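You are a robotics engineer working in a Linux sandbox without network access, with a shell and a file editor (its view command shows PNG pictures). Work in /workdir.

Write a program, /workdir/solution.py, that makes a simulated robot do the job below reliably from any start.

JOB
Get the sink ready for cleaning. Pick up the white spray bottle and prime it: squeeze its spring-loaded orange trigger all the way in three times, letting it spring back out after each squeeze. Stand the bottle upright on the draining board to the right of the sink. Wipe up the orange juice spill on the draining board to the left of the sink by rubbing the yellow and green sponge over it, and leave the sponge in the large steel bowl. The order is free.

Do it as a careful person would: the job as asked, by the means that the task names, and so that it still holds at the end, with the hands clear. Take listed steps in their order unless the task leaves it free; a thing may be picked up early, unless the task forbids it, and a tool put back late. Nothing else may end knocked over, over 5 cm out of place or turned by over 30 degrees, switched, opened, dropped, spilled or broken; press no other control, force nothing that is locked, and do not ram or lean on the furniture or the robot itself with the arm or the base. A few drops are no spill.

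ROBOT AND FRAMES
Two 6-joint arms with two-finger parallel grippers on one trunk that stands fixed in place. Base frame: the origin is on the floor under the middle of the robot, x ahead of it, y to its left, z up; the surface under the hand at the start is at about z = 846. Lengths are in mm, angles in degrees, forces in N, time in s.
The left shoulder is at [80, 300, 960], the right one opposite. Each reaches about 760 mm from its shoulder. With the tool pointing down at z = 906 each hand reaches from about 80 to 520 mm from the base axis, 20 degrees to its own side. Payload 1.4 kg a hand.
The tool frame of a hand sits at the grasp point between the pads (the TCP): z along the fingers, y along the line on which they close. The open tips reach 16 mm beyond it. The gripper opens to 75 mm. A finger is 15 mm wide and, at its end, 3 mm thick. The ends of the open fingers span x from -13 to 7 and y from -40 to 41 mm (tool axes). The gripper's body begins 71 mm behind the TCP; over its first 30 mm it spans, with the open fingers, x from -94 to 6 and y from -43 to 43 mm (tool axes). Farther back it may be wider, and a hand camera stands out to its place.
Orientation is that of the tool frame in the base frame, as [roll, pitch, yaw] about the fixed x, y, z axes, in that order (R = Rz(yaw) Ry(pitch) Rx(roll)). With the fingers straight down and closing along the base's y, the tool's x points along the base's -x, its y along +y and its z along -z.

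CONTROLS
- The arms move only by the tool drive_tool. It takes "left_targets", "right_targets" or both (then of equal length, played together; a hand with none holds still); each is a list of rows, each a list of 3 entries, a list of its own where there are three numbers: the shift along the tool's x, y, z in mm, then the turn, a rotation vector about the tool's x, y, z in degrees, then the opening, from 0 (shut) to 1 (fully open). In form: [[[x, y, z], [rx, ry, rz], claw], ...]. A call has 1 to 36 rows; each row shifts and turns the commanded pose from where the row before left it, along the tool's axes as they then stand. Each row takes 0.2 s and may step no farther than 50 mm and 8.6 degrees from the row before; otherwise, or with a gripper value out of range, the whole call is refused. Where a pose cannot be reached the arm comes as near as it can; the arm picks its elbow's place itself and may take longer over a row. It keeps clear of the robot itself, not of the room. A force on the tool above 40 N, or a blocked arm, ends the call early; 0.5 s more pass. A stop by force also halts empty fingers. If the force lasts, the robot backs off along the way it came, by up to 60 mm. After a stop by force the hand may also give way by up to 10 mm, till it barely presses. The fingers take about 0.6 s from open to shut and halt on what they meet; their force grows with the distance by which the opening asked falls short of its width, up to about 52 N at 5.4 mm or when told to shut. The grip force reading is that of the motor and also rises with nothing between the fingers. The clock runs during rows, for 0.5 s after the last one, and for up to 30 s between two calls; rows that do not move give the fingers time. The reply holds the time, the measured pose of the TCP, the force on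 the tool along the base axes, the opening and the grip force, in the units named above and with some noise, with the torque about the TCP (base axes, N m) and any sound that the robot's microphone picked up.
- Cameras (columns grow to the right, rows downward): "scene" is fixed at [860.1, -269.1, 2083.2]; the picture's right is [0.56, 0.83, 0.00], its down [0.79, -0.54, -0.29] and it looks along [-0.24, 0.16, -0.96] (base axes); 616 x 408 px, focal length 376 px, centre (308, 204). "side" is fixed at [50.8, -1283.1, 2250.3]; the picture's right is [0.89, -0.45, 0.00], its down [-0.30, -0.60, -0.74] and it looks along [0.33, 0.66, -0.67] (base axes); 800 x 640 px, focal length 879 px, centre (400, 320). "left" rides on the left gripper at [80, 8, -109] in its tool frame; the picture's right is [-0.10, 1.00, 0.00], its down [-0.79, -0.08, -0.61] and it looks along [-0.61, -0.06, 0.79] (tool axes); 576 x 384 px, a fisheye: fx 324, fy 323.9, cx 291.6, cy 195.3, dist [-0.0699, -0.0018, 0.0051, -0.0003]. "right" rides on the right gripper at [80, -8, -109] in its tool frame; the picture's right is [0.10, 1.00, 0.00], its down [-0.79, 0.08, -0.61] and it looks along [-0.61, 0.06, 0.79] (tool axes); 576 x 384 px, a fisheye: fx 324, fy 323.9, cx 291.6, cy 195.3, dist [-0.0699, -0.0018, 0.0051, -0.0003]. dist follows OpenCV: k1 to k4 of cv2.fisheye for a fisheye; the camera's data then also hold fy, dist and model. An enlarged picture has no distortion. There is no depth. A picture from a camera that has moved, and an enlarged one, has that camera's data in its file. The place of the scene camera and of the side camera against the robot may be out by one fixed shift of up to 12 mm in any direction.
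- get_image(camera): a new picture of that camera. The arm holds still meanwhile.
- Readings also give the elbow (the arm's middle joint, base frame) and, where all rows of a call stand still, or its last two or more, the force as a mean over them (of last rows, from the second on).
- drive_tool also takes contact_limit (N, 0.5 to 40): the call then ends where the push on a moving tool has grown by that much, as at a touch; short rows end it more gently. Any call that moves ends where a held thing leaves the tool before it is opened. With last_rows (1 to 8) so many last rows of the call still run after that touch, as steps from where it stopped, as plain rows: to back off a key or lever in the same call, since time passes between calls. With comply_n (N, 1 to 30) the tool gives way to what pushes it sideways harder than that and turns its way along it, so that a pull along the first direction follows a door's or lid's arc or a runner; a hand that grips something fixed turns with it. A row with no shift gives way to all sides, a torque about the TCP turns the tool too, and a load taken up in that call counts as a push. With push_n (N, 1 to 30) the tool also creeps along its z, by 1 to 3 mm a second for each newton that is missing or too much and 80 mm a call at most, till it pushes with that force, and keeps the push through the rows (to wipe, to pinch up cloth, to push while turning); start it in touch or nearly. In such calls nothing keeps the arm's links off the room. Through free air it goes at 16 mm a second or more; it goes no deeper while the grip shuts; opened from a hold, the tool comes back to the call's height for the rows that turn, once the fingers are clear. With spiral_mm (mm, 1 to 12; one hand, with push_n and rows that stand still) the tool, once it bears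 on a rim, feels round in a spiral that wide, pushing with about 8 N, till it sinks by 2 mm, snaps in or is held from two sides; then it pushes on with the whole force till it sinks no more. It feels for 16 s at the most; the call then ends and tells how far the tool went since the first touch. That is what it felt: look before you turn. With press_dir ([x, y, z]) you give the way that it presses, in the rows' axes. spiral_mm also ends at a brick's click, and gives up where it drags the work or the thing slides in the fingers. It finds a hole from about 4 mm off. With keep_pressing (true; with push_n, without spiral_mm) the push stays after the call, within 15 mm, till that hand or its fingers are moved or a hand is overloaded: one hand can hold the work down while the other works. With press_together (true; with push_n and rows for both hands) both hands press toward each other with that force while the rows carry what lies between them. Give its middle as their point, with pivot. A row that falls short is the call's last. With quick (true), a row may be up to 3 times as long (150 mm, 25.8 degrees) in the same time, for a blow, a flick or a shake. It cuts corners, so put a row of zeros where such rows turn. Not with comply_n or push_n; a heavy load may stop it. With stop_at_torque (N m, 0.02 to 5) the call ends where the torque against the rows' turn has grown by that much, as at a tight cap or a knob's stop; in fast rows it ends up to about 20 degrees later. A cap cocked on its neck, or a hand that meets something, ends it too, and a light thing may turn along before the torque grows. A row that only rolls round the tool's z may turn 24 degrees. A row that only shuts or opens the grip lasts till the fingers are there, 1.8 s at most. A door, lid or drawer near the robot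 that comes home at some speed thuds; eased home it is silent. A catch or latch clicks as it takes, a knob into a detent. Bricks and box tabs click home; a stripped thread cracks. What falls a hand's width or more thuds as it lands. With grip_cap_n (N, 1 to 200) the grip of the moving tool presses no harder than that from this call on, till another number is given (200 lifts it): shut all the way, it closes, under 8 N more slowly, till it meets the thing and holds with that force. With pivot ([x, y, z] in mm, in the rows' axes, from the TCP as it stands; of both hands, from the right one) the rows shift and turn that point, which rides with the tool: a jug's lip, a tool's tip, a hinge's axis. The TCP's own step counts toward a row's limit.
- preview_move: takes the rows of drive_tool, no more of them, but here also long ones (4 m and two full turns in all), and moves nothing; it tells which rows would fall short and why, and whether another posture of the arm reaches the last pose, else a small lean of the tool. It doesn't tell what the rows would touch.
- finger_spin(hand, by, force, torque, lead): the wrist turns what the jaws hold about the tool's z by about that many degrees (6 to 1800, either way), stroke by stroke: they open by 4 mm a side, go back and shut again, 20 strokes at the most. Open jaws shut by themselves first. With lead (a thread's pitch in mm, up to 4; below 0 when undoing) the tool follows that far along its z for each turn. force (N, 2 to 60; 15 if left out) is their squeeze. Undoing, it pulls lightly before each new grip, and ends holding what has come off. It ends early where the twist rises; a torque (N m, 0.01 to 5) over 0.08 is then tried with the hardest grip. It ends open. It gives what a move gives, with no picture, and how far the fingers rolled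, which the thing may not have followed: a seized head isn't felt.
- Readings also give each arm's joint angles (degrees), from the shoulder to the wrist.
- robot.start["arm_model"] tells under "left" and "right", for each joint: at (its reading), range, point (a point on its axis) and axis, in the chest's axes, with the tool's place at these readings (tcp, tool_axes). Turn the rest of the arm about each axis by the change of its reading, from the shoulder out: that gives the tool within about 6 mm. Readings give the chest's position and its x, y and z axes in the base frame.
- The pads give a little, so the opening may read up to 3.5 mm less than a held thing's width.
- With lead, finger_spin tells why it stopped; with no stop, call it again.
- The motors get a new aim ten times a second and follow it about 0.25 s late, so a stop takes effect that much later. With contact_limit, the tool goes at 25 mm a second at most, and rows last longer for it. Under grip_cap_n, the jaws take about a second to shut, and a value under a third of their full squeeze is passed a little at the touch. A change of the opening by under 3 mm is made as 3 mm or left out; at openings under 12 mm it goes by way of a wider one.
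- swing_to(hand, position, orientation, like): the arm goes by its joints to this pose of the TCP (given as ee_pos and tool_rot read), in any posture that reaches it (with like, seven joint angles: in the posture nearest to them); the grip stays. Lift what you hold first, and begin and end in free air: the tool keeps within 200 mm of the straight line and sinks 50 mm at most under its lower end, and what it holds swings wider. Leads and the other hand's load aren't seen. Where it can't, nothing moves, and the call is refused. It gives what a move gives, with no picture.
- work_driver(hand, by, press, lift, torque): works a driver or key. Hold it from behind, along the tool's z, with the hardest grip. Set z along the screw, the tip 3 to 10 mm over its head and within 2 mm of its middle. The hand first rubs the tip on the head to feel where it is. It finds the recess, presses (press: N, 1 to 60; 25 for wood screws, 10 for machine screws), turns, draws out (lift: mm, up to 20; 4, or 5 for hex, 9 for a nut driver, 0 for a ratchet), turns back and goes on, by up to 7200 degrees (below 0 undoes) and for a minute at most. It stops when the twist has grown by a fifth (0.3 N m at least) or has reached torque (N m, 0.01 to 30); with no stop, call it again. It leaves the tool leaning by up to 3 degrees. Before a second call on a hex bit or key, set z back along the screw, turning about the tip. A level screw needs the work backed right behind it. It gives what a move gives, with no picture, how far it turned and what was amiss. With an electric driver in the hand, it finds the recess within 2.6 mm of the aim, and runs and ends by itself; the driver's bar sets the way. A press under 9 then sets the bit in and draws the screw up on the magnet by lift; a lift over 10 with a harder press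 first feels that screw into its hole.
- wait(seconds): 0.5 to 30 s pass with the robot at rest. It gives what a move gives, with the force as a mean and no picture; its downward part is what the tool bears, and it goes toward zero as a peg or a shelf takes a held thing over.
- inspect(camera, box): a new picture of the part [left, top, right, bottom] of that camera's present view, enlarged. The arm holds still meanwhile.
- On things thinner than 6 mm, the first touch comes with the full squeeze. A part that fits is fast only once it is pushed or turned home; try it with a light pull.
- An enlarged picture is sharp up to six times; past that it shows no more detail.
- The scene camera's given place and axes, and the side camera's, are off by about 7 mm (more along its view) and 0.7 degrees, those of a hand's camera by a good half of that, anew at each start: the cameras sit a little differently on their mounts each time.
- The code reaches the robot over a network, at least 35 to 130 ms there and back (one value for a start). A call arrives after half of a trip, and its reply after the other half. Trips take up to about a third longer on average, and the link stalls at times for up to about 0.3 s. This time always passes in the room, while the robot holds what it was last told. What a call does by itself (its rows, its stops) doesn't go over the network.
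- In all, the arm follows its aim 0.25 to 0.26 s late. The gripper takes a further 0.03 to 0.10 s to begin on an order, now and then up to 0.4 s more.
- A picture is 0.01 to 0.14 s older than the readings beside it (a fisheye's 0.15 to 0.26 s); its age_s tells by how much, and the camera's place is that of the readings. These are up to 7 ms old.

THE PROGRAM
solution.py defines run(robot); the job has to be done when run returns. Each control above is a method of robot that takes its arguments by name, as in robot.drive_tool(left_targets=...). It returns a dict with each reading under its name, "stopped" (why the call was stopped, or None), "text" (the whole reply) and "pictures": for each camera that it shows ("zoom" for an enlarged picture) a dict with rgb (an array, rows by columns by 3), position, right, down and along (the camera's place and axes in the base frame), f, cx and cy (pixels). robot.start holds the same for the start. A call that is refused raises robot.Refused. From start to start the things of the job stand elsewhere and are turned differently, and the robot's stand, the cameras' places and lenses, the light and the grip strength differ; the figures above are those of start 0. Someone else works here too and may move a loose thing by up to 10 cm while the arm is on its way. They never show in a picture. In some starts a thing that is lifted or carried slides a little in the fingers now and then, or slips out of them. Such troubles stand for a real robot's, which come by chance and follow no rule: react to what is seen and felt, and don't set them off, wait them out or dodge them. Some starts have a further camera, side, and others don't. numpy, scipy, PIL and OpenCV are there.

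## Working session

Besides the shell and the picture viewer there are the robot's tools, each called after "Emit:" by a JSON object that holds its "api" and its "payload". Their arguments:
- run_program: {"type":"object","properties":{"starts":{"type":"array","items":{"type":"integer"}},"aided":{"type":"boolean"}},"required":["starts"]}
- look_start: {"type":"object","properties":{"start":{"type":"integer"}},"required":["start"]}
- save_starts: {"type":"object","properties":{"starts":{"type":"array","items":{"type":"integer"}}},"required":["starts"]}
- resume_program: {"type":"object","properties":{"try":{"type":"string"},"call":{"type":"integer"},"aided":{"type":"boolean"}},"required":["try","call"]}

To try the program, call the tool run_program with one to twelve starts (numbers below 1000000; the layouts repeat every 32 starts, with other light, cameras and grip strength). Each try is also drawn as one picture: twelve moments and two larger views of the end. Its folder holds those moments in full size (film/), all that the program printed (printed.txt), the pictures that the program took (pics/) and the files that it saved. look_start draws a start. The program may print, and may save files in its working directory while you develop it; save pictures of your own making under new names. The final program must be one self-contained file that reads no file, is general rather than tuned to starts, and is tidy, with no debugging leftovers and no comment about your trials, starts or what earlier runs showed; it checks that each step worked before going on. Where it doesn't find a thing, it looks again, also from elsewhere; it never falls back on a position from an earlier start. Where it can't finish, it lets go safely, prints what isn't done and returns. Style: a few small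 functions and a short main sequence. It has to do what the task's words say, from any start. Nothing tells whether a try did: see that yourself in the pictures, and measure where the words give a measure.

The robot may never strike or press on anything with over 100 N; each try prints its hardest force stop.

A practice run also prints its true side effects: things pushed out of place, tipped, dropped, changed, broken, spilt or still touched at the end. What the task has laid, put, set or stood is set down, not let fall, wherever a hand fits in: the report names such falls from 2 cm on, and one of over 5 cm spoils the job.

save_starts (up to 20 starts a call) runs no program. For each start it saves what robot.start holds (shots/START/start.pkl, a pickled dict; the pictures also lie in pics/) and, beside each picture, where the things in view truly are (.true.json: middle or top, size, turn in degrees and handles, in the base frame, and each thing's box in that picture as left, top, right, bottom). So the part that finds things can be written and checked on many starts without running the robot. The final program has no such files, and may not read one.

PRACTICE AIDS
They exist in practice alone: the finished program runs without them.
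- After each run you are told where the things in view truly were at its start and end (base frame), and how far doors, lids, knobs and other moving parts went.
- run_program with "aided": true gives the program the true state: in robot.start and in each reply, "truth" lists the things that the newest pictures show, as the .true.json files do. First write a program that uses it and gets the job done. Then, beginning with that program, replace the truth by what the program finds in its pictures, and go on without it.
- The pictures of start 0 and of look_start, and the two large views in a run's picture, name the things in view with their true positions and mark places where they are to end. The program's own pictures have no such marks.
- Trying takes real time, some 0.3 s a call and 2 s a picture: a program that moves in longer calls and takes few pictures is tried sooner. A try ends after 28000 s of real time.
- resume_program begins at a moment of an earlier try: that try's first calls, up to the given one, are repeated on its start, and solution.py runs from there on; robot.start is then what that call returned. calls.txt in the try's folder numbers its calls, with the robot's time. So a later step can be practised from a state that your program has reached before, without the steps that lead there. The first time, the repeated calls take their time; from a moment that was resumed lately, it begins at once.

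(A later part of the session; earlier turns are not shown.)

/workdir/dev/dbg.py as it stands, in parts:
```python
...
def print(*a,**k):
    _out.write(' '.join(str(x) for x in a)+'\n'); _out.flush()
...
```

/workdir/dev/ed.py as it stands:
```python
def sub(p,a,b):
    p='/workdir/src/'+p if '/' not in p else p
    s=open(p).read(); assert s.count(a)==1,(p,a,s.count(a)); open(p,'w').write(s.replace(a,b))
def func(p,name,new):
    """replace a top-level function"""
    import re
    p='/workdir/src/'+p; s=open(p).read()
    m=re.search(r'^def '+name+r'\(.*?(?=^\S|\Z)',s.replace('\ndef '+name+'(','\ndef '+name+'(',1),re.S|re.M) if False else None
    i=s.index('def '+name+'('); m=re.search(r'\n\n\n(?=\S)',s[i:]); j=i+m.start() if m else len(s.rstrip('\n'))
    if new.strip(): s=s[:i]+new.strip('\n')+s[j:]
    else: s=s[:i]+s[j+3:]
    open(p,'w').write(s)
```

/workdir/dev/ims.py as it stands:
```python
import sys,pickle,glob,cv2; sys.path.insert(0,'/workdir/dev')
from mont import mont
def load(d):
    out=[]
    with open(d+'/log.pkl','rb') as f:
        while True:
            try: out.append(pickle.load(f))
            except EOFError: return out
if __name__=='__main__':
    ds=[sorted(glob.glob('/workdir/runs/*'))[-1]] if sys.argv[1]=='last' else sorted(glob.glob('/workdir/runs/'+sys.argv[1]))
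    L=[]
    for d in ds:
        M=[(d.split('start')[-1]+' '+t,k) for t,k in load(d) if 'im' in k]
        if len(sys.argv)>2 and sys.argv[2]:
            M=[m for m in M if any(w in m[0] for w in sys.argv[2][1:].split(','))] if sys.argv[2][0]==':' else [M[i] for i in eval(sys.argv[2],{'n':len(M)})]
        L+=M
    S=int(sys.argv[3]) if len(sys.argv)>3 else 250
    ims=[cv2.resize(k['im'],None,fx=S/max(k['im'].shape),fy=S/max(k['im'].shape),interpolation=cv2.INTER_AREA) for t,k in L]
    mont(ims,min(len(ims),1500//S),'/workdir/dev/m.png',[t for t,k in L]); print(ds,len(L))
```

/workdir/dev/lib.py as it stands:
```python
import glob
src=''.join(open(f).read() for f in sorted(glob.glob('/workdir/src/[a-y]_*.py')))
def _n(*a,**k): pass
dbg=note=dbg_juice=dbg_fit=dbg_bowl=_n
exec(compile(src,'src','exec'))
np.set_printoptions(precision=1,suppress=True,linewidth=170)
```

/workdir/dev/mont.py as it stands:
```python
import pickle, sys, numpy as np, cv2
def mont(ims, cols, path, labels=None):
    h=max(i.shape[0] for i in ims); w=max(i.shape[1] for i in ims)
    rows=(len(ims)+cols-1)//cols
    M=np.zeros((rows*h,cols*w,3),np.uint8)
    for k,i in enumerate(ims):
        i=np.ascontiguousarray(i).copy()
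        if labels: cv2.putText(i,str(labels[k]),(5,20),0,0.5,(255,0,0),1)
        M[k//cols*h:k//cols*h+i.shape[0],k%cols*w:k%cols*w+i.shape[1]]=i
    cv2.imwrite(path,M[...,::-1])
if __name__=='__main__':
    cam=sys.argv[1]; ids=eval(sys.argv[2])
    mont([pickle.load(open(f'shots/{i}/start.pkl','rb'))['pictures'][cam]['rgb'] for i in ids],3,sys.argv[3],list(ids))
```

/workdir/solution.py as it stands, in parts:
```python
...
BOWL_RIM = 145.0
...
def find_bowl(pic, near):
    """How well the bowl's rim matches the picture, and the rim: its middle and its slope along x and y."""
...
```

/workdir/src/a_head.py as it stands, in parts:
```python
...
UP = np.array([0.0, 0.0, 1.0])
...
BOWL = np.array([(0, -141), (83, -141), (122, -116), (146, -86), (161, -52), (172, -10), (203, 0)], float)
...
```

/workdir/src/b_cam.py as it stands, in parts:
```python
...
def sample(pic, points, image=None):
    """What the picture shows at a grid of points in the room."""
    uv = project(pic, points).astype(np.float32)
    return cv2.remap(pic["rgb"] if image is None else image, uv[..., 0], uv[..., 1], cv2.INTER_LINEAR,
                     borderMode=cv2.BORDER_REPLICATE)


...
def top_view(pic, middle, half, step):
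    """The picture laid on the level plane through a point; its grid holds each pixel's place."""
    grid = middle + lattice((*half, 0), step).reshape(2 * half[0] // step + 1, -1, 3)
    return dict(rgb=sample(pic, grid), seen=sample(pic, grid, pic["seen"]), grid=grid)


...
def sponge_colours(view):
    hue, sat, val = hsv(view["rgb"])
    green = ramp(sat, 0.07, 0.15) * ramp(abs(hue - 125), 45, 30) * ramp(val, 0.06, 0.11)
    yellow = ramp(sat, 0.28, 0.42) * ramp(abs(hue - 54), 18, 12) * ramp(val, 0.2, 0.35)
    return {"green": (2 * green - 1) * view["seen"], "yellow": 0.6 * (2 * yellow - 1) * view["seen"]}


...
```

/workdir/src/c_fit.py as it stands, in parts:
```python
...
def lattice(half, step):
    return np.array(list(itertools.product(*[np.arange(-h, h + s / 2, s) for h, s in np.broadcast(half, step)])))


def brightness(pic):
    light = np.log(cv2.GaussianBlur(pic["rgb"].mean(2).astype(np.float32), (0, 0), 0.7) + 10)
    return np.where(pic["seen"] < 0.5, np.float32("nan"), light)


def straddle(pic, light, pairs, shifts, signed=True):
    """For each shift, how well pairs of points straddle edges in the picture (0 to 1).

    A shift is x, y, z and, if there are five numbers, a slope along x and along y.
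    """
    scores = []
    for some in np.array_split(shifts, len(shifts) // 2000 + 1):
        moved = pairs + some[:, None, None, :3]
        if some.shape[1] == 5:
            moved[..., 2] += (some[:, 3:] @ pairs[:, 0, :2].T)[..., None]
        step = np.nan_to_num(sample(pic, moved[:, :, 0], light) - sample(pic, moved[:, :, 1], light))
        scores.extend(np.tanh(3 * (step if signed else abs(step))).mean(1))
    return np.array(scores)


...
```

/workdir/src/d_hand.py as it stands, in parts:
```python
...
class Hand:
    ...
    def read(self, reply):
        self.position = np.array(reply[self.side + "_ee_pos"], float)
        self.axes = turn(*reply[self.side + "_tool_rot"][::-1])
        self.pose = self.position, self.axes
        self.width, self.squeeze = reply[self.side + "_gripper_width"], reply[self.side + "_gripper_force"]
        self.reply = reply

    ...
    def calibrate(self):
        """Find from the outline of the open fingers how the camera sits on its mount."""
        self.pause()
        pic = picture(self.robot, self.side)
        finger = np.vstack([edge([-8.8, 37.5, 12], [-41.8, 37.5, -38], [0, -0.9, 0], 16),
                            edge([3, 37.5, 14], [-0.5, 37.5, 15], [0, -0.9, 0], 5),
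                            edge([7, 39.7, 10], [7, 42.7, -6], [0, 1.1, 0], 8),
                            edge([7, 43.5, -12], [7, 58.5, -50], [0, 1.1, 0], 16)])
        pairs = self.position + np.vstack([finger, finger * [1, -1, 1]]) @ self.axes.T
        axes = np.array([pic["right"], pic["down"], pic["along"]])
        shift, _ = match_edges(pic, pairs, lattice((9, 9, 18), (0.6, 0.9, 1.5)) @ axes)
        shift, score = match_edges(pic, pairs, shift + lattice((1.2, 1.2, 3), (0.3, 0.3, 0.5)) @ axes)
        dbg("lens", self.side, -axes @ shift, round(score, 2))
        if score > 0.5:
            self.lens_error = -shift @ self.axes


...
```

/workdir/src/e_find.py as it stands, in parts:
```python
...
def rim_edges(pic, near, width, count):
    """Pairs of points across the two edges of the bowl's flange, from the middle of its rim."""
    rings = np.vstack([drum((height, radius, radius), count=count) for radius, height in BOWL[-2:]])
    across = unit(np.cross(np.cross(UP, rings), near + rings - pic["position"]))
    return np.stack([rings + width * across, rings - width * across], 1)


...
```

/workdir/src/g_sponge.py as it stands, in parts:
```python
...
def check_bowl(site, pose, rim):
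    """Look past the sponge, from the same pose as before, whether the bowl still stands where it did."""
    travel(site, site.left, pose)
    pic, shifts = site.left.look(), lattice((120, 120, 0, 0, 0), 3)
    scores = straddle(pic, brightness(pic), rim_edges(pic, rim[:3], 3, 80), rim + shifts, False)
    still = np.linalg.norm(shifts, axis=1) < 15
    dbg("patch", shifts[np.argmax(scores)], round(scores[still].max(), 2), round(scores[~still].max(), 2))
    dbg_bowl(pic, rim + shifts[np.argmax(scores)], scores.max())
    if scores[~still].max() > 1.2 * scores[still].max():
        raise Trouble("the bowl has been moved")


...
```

View /workdir/runs/027_start101/film.png

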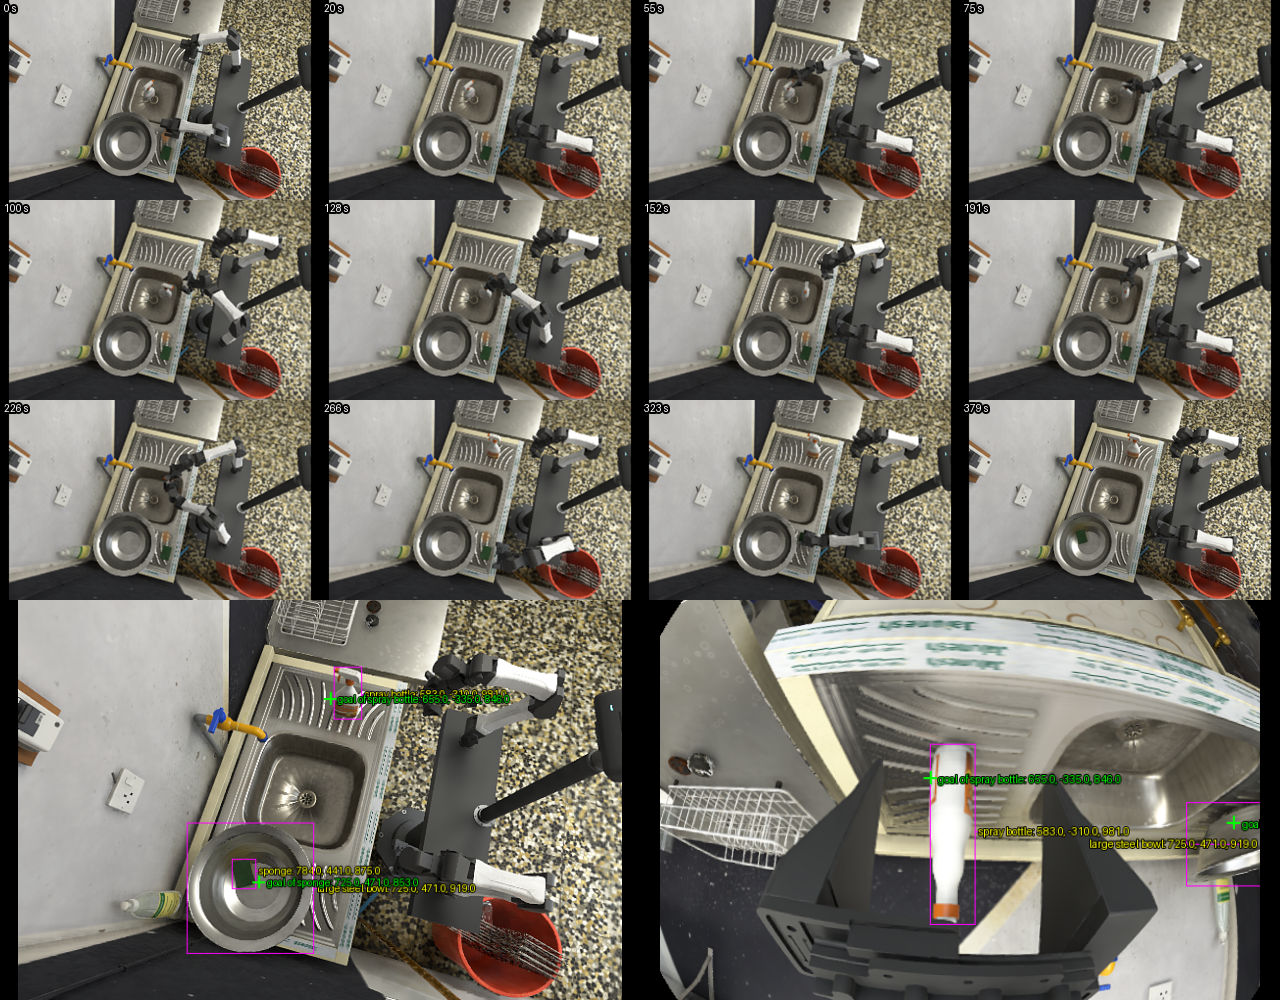

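```bash
cd /workdir && grep -h "^patch" runs/02[67]*/dbg.txt | sed -E 's/ +/ /g' | tr '\n' ';'; grep -E "^bowl|^levelled" runs/027_start108/dbg.txt; python3 dev/ims.py '027_start10[68]' ':bowl' 500
```

```text
patch [0. 0. 0. 0. 0.] 0.42 0.28;patch [0. 0. 0. 0. 0.] 0.36 0.27;patch [ 0. -3. 0. 0. 0.] 0.36 0.26;patch [ 0. -3. 0. 0. 0.] 0.38 0.26;patch [ 0. -3. 0. 0. 0.] 0.37 0.25;patch [0. 0. 0. 0. 0.] 0.37 0.26;patch [0. 0. 0. 0. 0.] 0.37 0.27;patch [ 0. -3. 0. 0. 0.] 0.41 0.28;patch [ 3. -3. 0. 0. 0.] 0.34 0.25;patch [ 0. -3. 0. 0. 0.] 0.42 0.29;patch [ 0. -3. 0. 0. 0.] 0.33 0.26;patch [ 0. -6. 0. 0. 0.] 0.4 0.28;patch [ 0. -3. 0. 0. 0.] 0.34 0.27;patch [-78. -54. 0. 0. 0.] 0.25 0.26;patch [ 0. -3. 0. 0. 0.] 0.41 0.28;patch [0. 0. 0. 0. 0.] 0.37 0.26;patch [ 0. -3. 0. 0. 0.] 0.34 0.27;patch [0. 0. 0. 0. 0.] 0.36 0.26;bowl [ 736.5  470.6 1011.5] [ 2.7 -1. ] 0.52 [725.0, 471.0, 919.0]
levelled [729.1 473.2 991.5]
bowl [ 730.2  472.4 1013. ] [ 2.4 -1.5] 0.53 [725.0, 471.0, 919.0]
levelled [723.8 476.4 991.5]
bowl [ 652.2  418.4 1013. ] [ 2.4 -1.5] 0.26 [725.0, 471.0, 919.0]
['/workdir/runs/027_start106', '/workdir/runs/027_start108'] 8
```

View /workdir/dev/m.png

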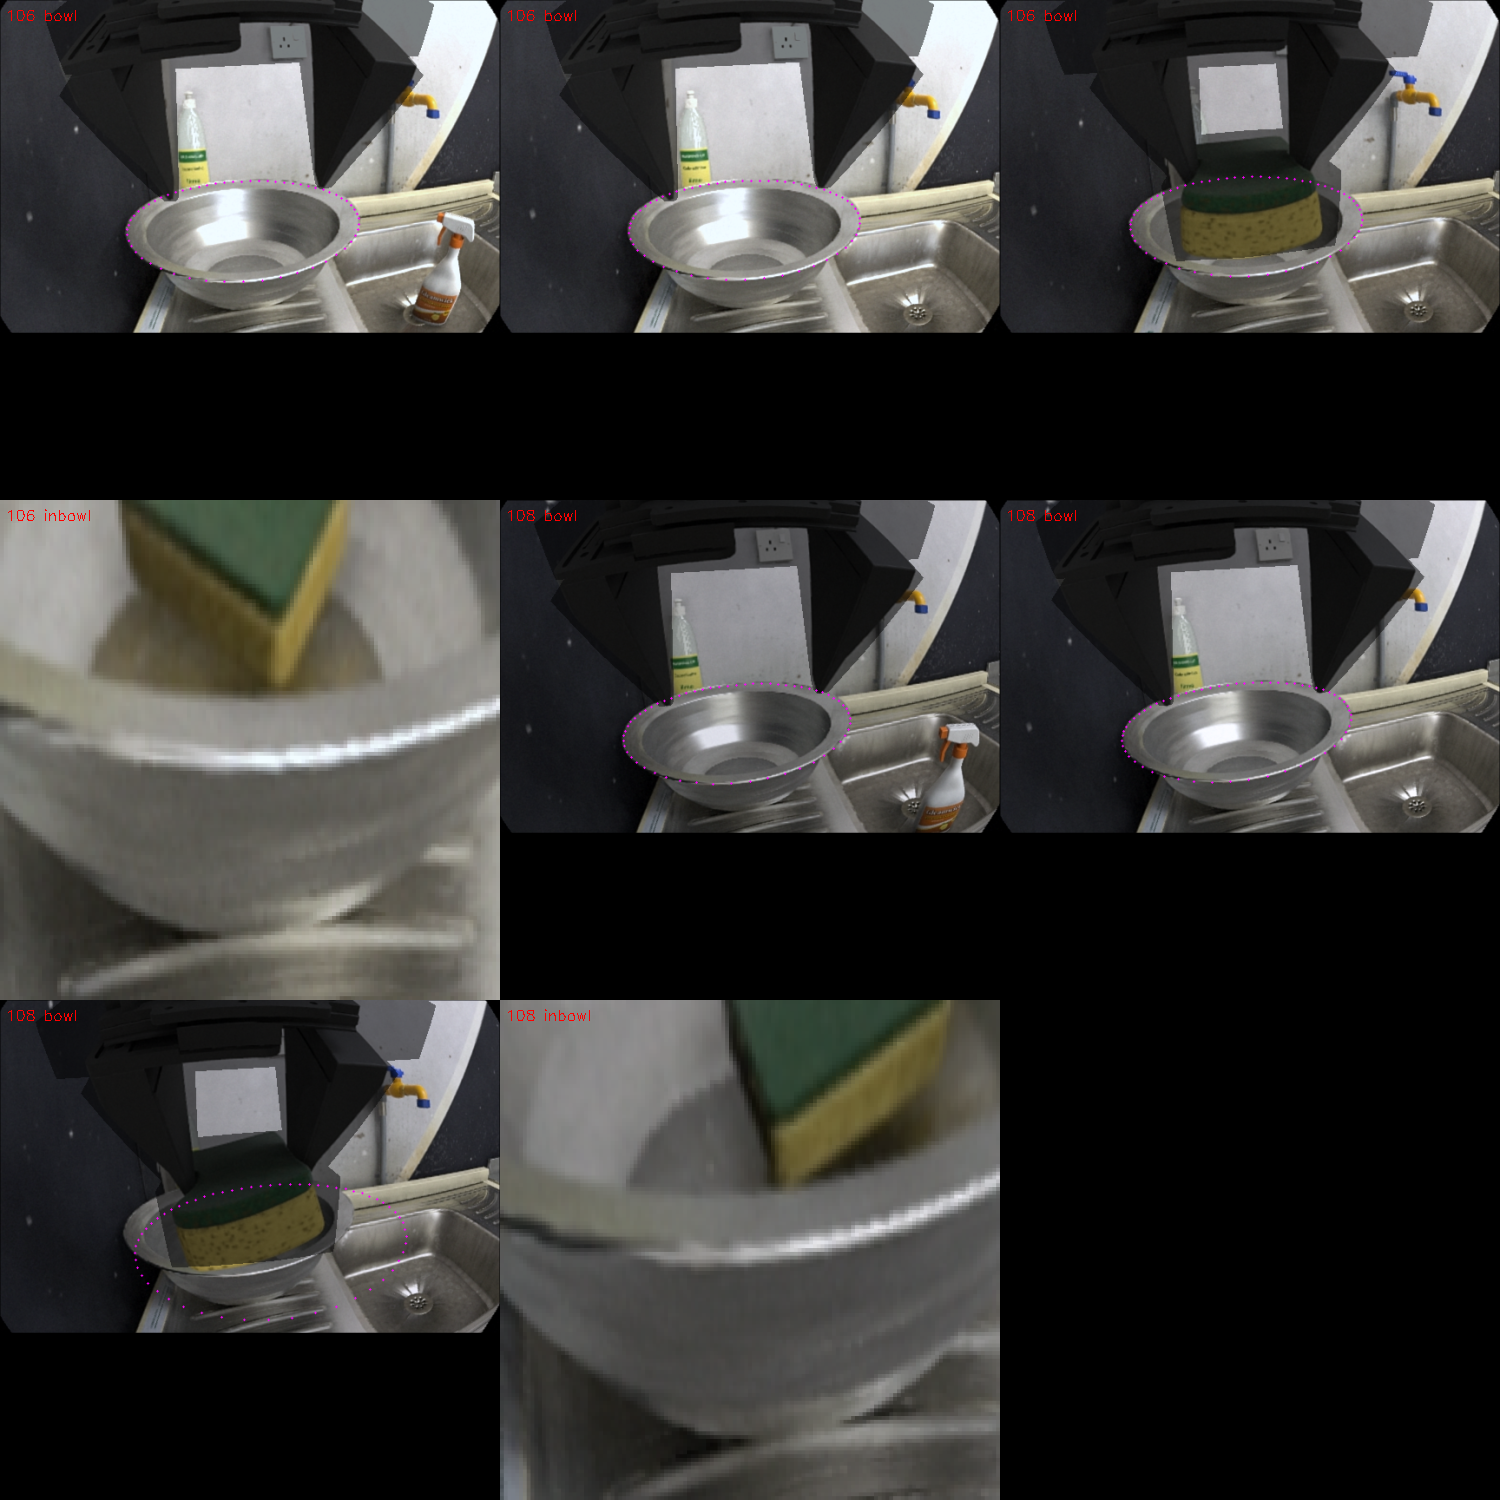

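```bash
cd /workdir && cat > dev/cb.py <<'E'
import sys,pickle,glob; sys.path.insert(0,'/workdir/dev')
from lib import *
from ims import load
def sc(pic,rim,shifts):
    pairs=rim_edges(pic,rim[:3],3,80); light=brightness(pic)
    moved=pairs+(rim+shifts)[:,None,None,:3]; moved[...,2]+=((rim+shifts)[:,3:]@pairs[:,0,:2].T)[...,None]
    step=sample(pic,moved[:,:,0],light)-sample(pic,moved[:,:,1],light)
    v=np.tanh(3*abs(step)); n=np.isfinite(v).sum(1)
    return np.nansum(v,1)/(n+16), n
for d in sorted(glob.glob('/workdir/runs/02[67]_*')):
    B=[k for t,k in load(d) if t=='bowl']; rim=B[-2]['B']; pic=B[-1]['pic']
    shifts=lattice((120,120,0,0,0),3); still=np.linalg.norm(shifts,axis=1)<15
    s,n=sc(pic,rim,shifts); out=[round(s[~still].max()/s[still].max(),2),n[still].max()]
    for off in ((30,0),(0,-50),(-60,-60),(0,-100)):
        s,n=sc(pic,rim-np.r_[off,0,0,0],shifts); out.append(round(s[~still].max()/s[still].max(),2))
    print(d[-8:],*out)
E
python3 dev/cb.py
```

```text
_start18 0.66 105 1.54 1.51 2.67 3.08
_start22 0.76 95 1.48 1.37 2.3 3.56
_start28 0.69 97 1.46 1.53 1.76 3.03
_start29 0.67 99 1.49 1.8 1.96 3.27
_start39 0.67 97 1.53 1.5 1.92 2.88
_start41 0.69 99 1.46 1.53 1.63 2.79
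_start60 0.71 100 1.42 1.48 1.7 2.83
_start75 0.71 102 1.49 1.54 2.4 2.77
start100 0.69 92 1.43 1.64 1.86 2.96
start101 0.72 100 1.54 1.5 2.62 2.83
start102 0.75 90 1.32 1.48 1.68 2.71
start103 0.68 101 1.5 1.72 1.72 2.7
start106 0.74 92 1.35 1.6 1.8 2.93
start108 0.78 79 1.28 1.46 1.55 3.28
start109 0.71 101 1.49 1.64 2.61 2.67
_start41 0.66 100 1.57 1.62 1.81 3.19
_start60 0.76 99 1.32 1.38 1.64 2.78
_start66 0.69 98 1.52 1.55 1.93 2.72
```

```bash
cd /workdir && python3 - <<'E'
import sys; sys.path.insert(0,'dev')
from ed import *
func('c_fit.py','straddle','''def straddle(pic, light, pairs, shifts, signed=True):
    """For each shift, how well those pairs of points that are in sight straddle edges in the picture (0 to 1).

    A shift is x, y, z and, if there are five numbers, a slope along x and along y.
    """
    scores = []
    for some in np.array_split(shifts, len(shifts) // 2000 + 1):
        moved = pairs + some[:, None, None, :3]
        if some.shape[1] == 5:
            moved[..., 2] += (some[:, 3:] @ pairs[:, 0, :2].T)[..., None]
        step = np.tanh(3 * (sample(pic, moved[:, :, 0], light) - sample(pic, moved[:, :, 1], light)))
        scores.extend(np.nansum(step if signed else abs(step), 1) / (np.isfinite(step).sum(1) + 0.1 * len(pairs)))
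    return np.array(scores)
''')
sub('d_hand.py','if score > 0.5:','if score > 0.45:')
sub('g_sponge.py','if scores[~still].max() > 1.2 * scores[still].max():','if scores[~still].max() > 1.05 * scores[still].max():')
E
cat > dev/cb2.py <<'E'
import sys,pickle,glob,re; sys.path.insert(0,'/workdir/dev')
from lib import *
from ims import load
for d in sorted(glob.glob('/workdir/runs/02[67]_*')):
    B=[k for t,k in load(d) if t=='bowl']
    S=np.array([float(x) for x in re.search(r'^sink \[([^\]]*)\]',open(d+'/dbg.txt').read(),re.M).group(1).split()])
    s,rim=find_bowl(B[0]['pic'],S+[50,400,BOWL_RIM]); print(d[-8:],round(s,2),(rim-B[0]['B'])[:3],end=' | ')
E
python3 dev/cb2.py; echo; sh dev/final.sh | grep long | awk '{print $2}' | while read n; do sed -n "${n}p" solution.py; done
```

```text
_start18 0.47 [0. 0. 0.] | _start22 0.5 [-0.2 -0.   0.1] | _start28 0.5 [ 0.3  0.1 -0.2] | _start29 0.53 [ 0.3  0.  -0.2] | _start39 0.44 [-0.8 -0.2  0.5] | _start41 0.51 [ 0.2  0.1 -0.1] | _start60 0.43 [-0.  -0.1 -0. ] | _start75 0.48 [ 1.   0.6 -0.4] | start100 0.52 [-0.2 -0.   0.1] | start101 0.53 [0. 0. 0.] | start102 0.49 [ 0.1  0.  -0.1] | start103 0.5 [0. 0. 0.] | start106 0.49 [ 0. -0. -0.] | start108 0.49 [-0.4 -0.   0.3] | start109 0.5 [0. 0. 0.] | _start41 0.5 [0. 0. 0.] | _start60 0.43 [ 0.1  0.  -0.1] | _start66 0.45 [ 0.2  0.  -0.1] | 
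                   for x, y, z, r in ((-14, 44, -72, 23), (-45, 44, -72, 23), (-76, 44, -72, 23), (-25, 46, -38, 14))], float)
    rim = cv2.morphologyEx(np.minimum(canvas, 1), cv2.MORPH_GRADIENT, cv2.getStructuringElement(cv2.MORPH_CROSS, (3, 3)))
        return position + v[:3] @ shifts, Rotation.from_rotvec(v[4] * level, degrees=True).as_matrix() @ axes @ turn(2 * v[3])
    fine = [(*fit_shape(view, parts, colours, position, axes, (6,), 150), parts) for _, position, axes, parts in rough[:6]]
            self.trim = np.clip(self.trim[0] + 0.8 * miss, -20, 20), between(self.pose, pose, 0.8)[1] @ self.axes.T @ self.trim[1]
            cv2.fillConvexPoly(pic["seen"], cv2.convexHull(np.int32(project(pic, self.position + dense @ self.axes.T))), 0)
    hand.go(max((backed(hand.goal, 80, up) for up in (0, 50, 100)), key=lambda pose: min(clearance(site, pose), 5)), step=25)
        edge([-261, -520, 8], [-261, 540, 8], [-width, 0, 0], 40), edge([-309, -520, 8], [-309, 580, 8], [width, 0, 0], 40),
        edge([-250, -525, 12], [290, -525, 12], [0, -width, 0], 30), edge([-280, -566, 12], [290, -566, 12], [0, width, 0], 30),
    found = [(score, (position, axes), parts) for score, position, axes, parts in found if abs(position[2] - middle[2]) < 55]
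            move = descend(lambda v: -straddle(pic, light, pairs, rim + steps * v[None], False)[0], 5, (2 * width,), 150)
    """The left hand's pose from the side, and a little from the front so that the trigger lies deep between the fingers."""
    views.insert(0 if site.squeezes == SQUEEZES else 2, (site.right, (-290, -260, 280), aim(-25, 48), (0, -370, COLLAR)))
    score, position, axes, _ = search_shape(hand.look(), [BOTTLE], bottle_colours, bottle[0], yaw_of(bottle) + np.array([-12, 0, 12]))
    return head_pose((site.sink + [-95, -60, COLLAR - BASIN_DEPTH], turn(yaw)), (grip[0], 180 * round(grip[1] / 180), grip[2]))
    """The right hand's poses: priming, over the basin's edge, and with the bottle standing on the right draining board."""
    return grip[0] is site.right and abs(grip[1]) < 90 and grip[2] > 20 and leeway(site, site.right, *way_out(site, grip[2])) > 12
        off = min(range(-180, 180, 6), key=lambda yaw: abs(yaw) + 50 * max(0, 12 - room(stage_pose(site, (hand, end, pitch), SPRAY_YAW + yaw))))
            plans.append((handicap + 0.02 * skew**2 - 0.3 * min(spare, 25) + 30 * max(0, 8 - spare), grip, SPRAY_YAW + off, spare))
        hover = max((viewing(pose, back) for back in (130, 120, 110, 100, 90)), key=lambda one: min(25, clearance(site, one)))
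    return max(itertools.product(yaw_of(sponge) + np.array([0, 180]), (48, 54, 60, 70, 80, 90, 100), (-26, -14, 0, 14), (0, -6, 6, -12, 12)), key=merit)
    """Take the sponge by its long sides and raise it a little; gives the height at which it lay, and the pitch and slide."""
        score, position, axes, _ = search_shape(hand.look(), [parts], sponge_colours, sponge[0], yaw_of(sponge) + np.array([-12, 0, 12]))
    site.sink = find_sink([picture(robot, camera) for camera in ("scene", "side") if camera in robot.start["pictures"]], top)
    for done, step in ((site.squeezes == SQUEEZES, "priming the bottle"), (stood, "standing the bottle on the right draining board"),
```

```bash
cd /workdir && grep -H "left the tool" runs/*/dbg.txt | grep -v "Trying" | sed -E 's/runs.//; s/.dbg.txt: +/ /; s/ e\[.*w([0-9.]+) g.*stopped in (row [0-9]+).*/ w\1 \2/' | cut -c1-100; cat > dev/eb.py <<'E'
import sys,pickle,glob,re; sys.path.insert(0,'/workdir/dev')
from lib import *
from ims import load
o=[]
for d in sorted(glob.glob('/workdir/runs/02[2567]_*')):
    B=[k for t,k in load(d) if t=='bowl']
    b=np.array([float(x) for x in re.search(r'^levelled \[([^\]]*)\]',open(d+'/dbg.txt').read(),re.M).group(1).split()])
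    top=top_view(B[0]['pic'],b+(BOWL[0][1]+30)*UP,(130,130),2); o.append(int(np.sum(np.maximum(*sponge_colours(top).values())>0.3)))
print(o)
E
python3 dev/eb.py
```

```text
014_start0 r t98.0 n13 p[ 575.4  -58.2 1081.4] w0.0 row 8
014_start0/dbg.txt:TROUBLE the right hand was stopped in row 8 (right hand): the held thing left the
015_start1 r t120.8 n10 p[ 532.3 -108.7 1064.7] w0.0 row 7
015_start1/dbg.txt:TROUBLE the right hand was stopped in row 7 (right hand): the held thing left the
015_start1 l t258.8 n2 p[373.9 334.7 889.8] w29.2 row 1
015_start1/dbg.txt:TROUBLE the left hand was stopped in row 1 (left hand): the held thing left the t
015_start1 l t300.6 n2 p[375.3 341.8 889.5] w28.1 row 2
015_start1/dbg.txt:TROUBLE the left hand was stopped in row 2 (left hand): the held thing left the t
015_start1 l t343.6 n2 p[375.2 349.4 890.7] w30.4 row 1
015_start1/dbg.txt:TROUBLE the left hand was stopped in row 1 (left hand): the held thing left the t
015_start1 l t344.3 n1 p[375.3 349.  890.8] w28.3 row 1
015_start4 l t57.9 n15 p[ 606.5   22.8 1054.5] w0.0 row 12
015_start4/dbg.txt:TROUBLE the left hand was stopped in row 12 (left hand): the held thing left the 
015_start4 r t108.8 n14 p[ 617.7   49.6 1120.1] w0.0 row 7
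015_start4/dbg.txt:TROUBLE the right hand was stopped in row 7 (right hand): the held thing left the
018_start0 l t205.5 n2 p[436.5 446.3 880. ] w28.8 row 2
018_start0 l t207.2 n5 p[434.8 445.3 900.8] w28.5 row 3
018_start0 l t415.4 n2 p[445.4 455.7 880.4] w28.2 row 1
018_start1 l t338.3 n2 p[372.3 348.4 885.6] w27.1 row 2
018_start1 l t390.0 n2 p[371.2 355.7 883.9] w28.6 row 2
018_start1 l t499.0 n2 p[369.8 374.4 887. ] w26.7 row 2
018_start4 l t65.4 n15 p[ 685.1   95.2 1066.6] w0.0 row 7
018_start4 l t123.5 n15 p[ 640.3   74.5 1053.6] w0.0 row 10
018_start4 l t472.1 n2 p[438.4 551.8 880.5] w30.4 row 2
018_start4 l t537.7 n5 p[436.7 532.  938.7] w29.4 row 5
018_start5 l t364.1 n2 p[442.3 462.1 879.3] w27.6 row 1
018_start7 l t221.0 n2 p[396.6 547.8 885.1] w28.9 row 1
018_start7 l t355.5 n2 p[390.9 560.9 884. ] w28.1 row 2
018_start7 l t407.8 n2 p[390.6 567.1 887.1] w28.1 row 2
018_start8 l t311.9 n5 p[461.6 494.1 915.5] w28.6 row 5
018_start8 l t317.2 n1 p[466.5 505.3 881.8] w28.6 row 1
018_start8 l t347.0 n2 p[464.3 507.3 874.6] w30.4 row 2
019_start1 l t197.9 n2 p[372.  336.3 881.2] w33.4 row 2
019_start8 l t216.5 n2 p[467.4 504.8 876.5] w33.2 row 2
020_start16 l t219.3 n2 p[382.9 594.9 878.7] w33.3 row 2
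020_start26 l t212.2 n2 p[399.4 536.4 876.2] w33.3 row 2
020_start8 l t219.9 n2 p[467.2 505.8 878.5] w33.2 row 2
021_start11 r t51.0 n17 p[ 518.3   -3.4 1041.9] w0.0 row 7
022_start17 l t130.6 n2 p[467.9 -54.7 976.1] w16.8 row 1
022_start41 r t135.2 n9 p[ 528.9   43.  1085.1] w0.0 row 7
022_start41 l t226.7 n2 p[494.  -16.3 954.1] w29.0 row 2
026_start22 r t78.5 n17 p[ 571.5   -6.2 1064.3] w0.0 row 6
026_start29 r t79.8 n20 p[ 580.2  -43.1 1035.3] w0.0 row 6
026_start29 r t147.9 n20 p[ 572.8  -41.6 1065.2] w0.0 row 12
[0, 0, 0, 0, 0, 0, 0, 0, 0, 0, 0, 0, 0, 0, 0, 0, 0, 0, 0, 0, 0, 0, 0, 0, 0, 0, 0, 0, 0, 0, 0, 0, 0, 0, 0, 0, 0]
```

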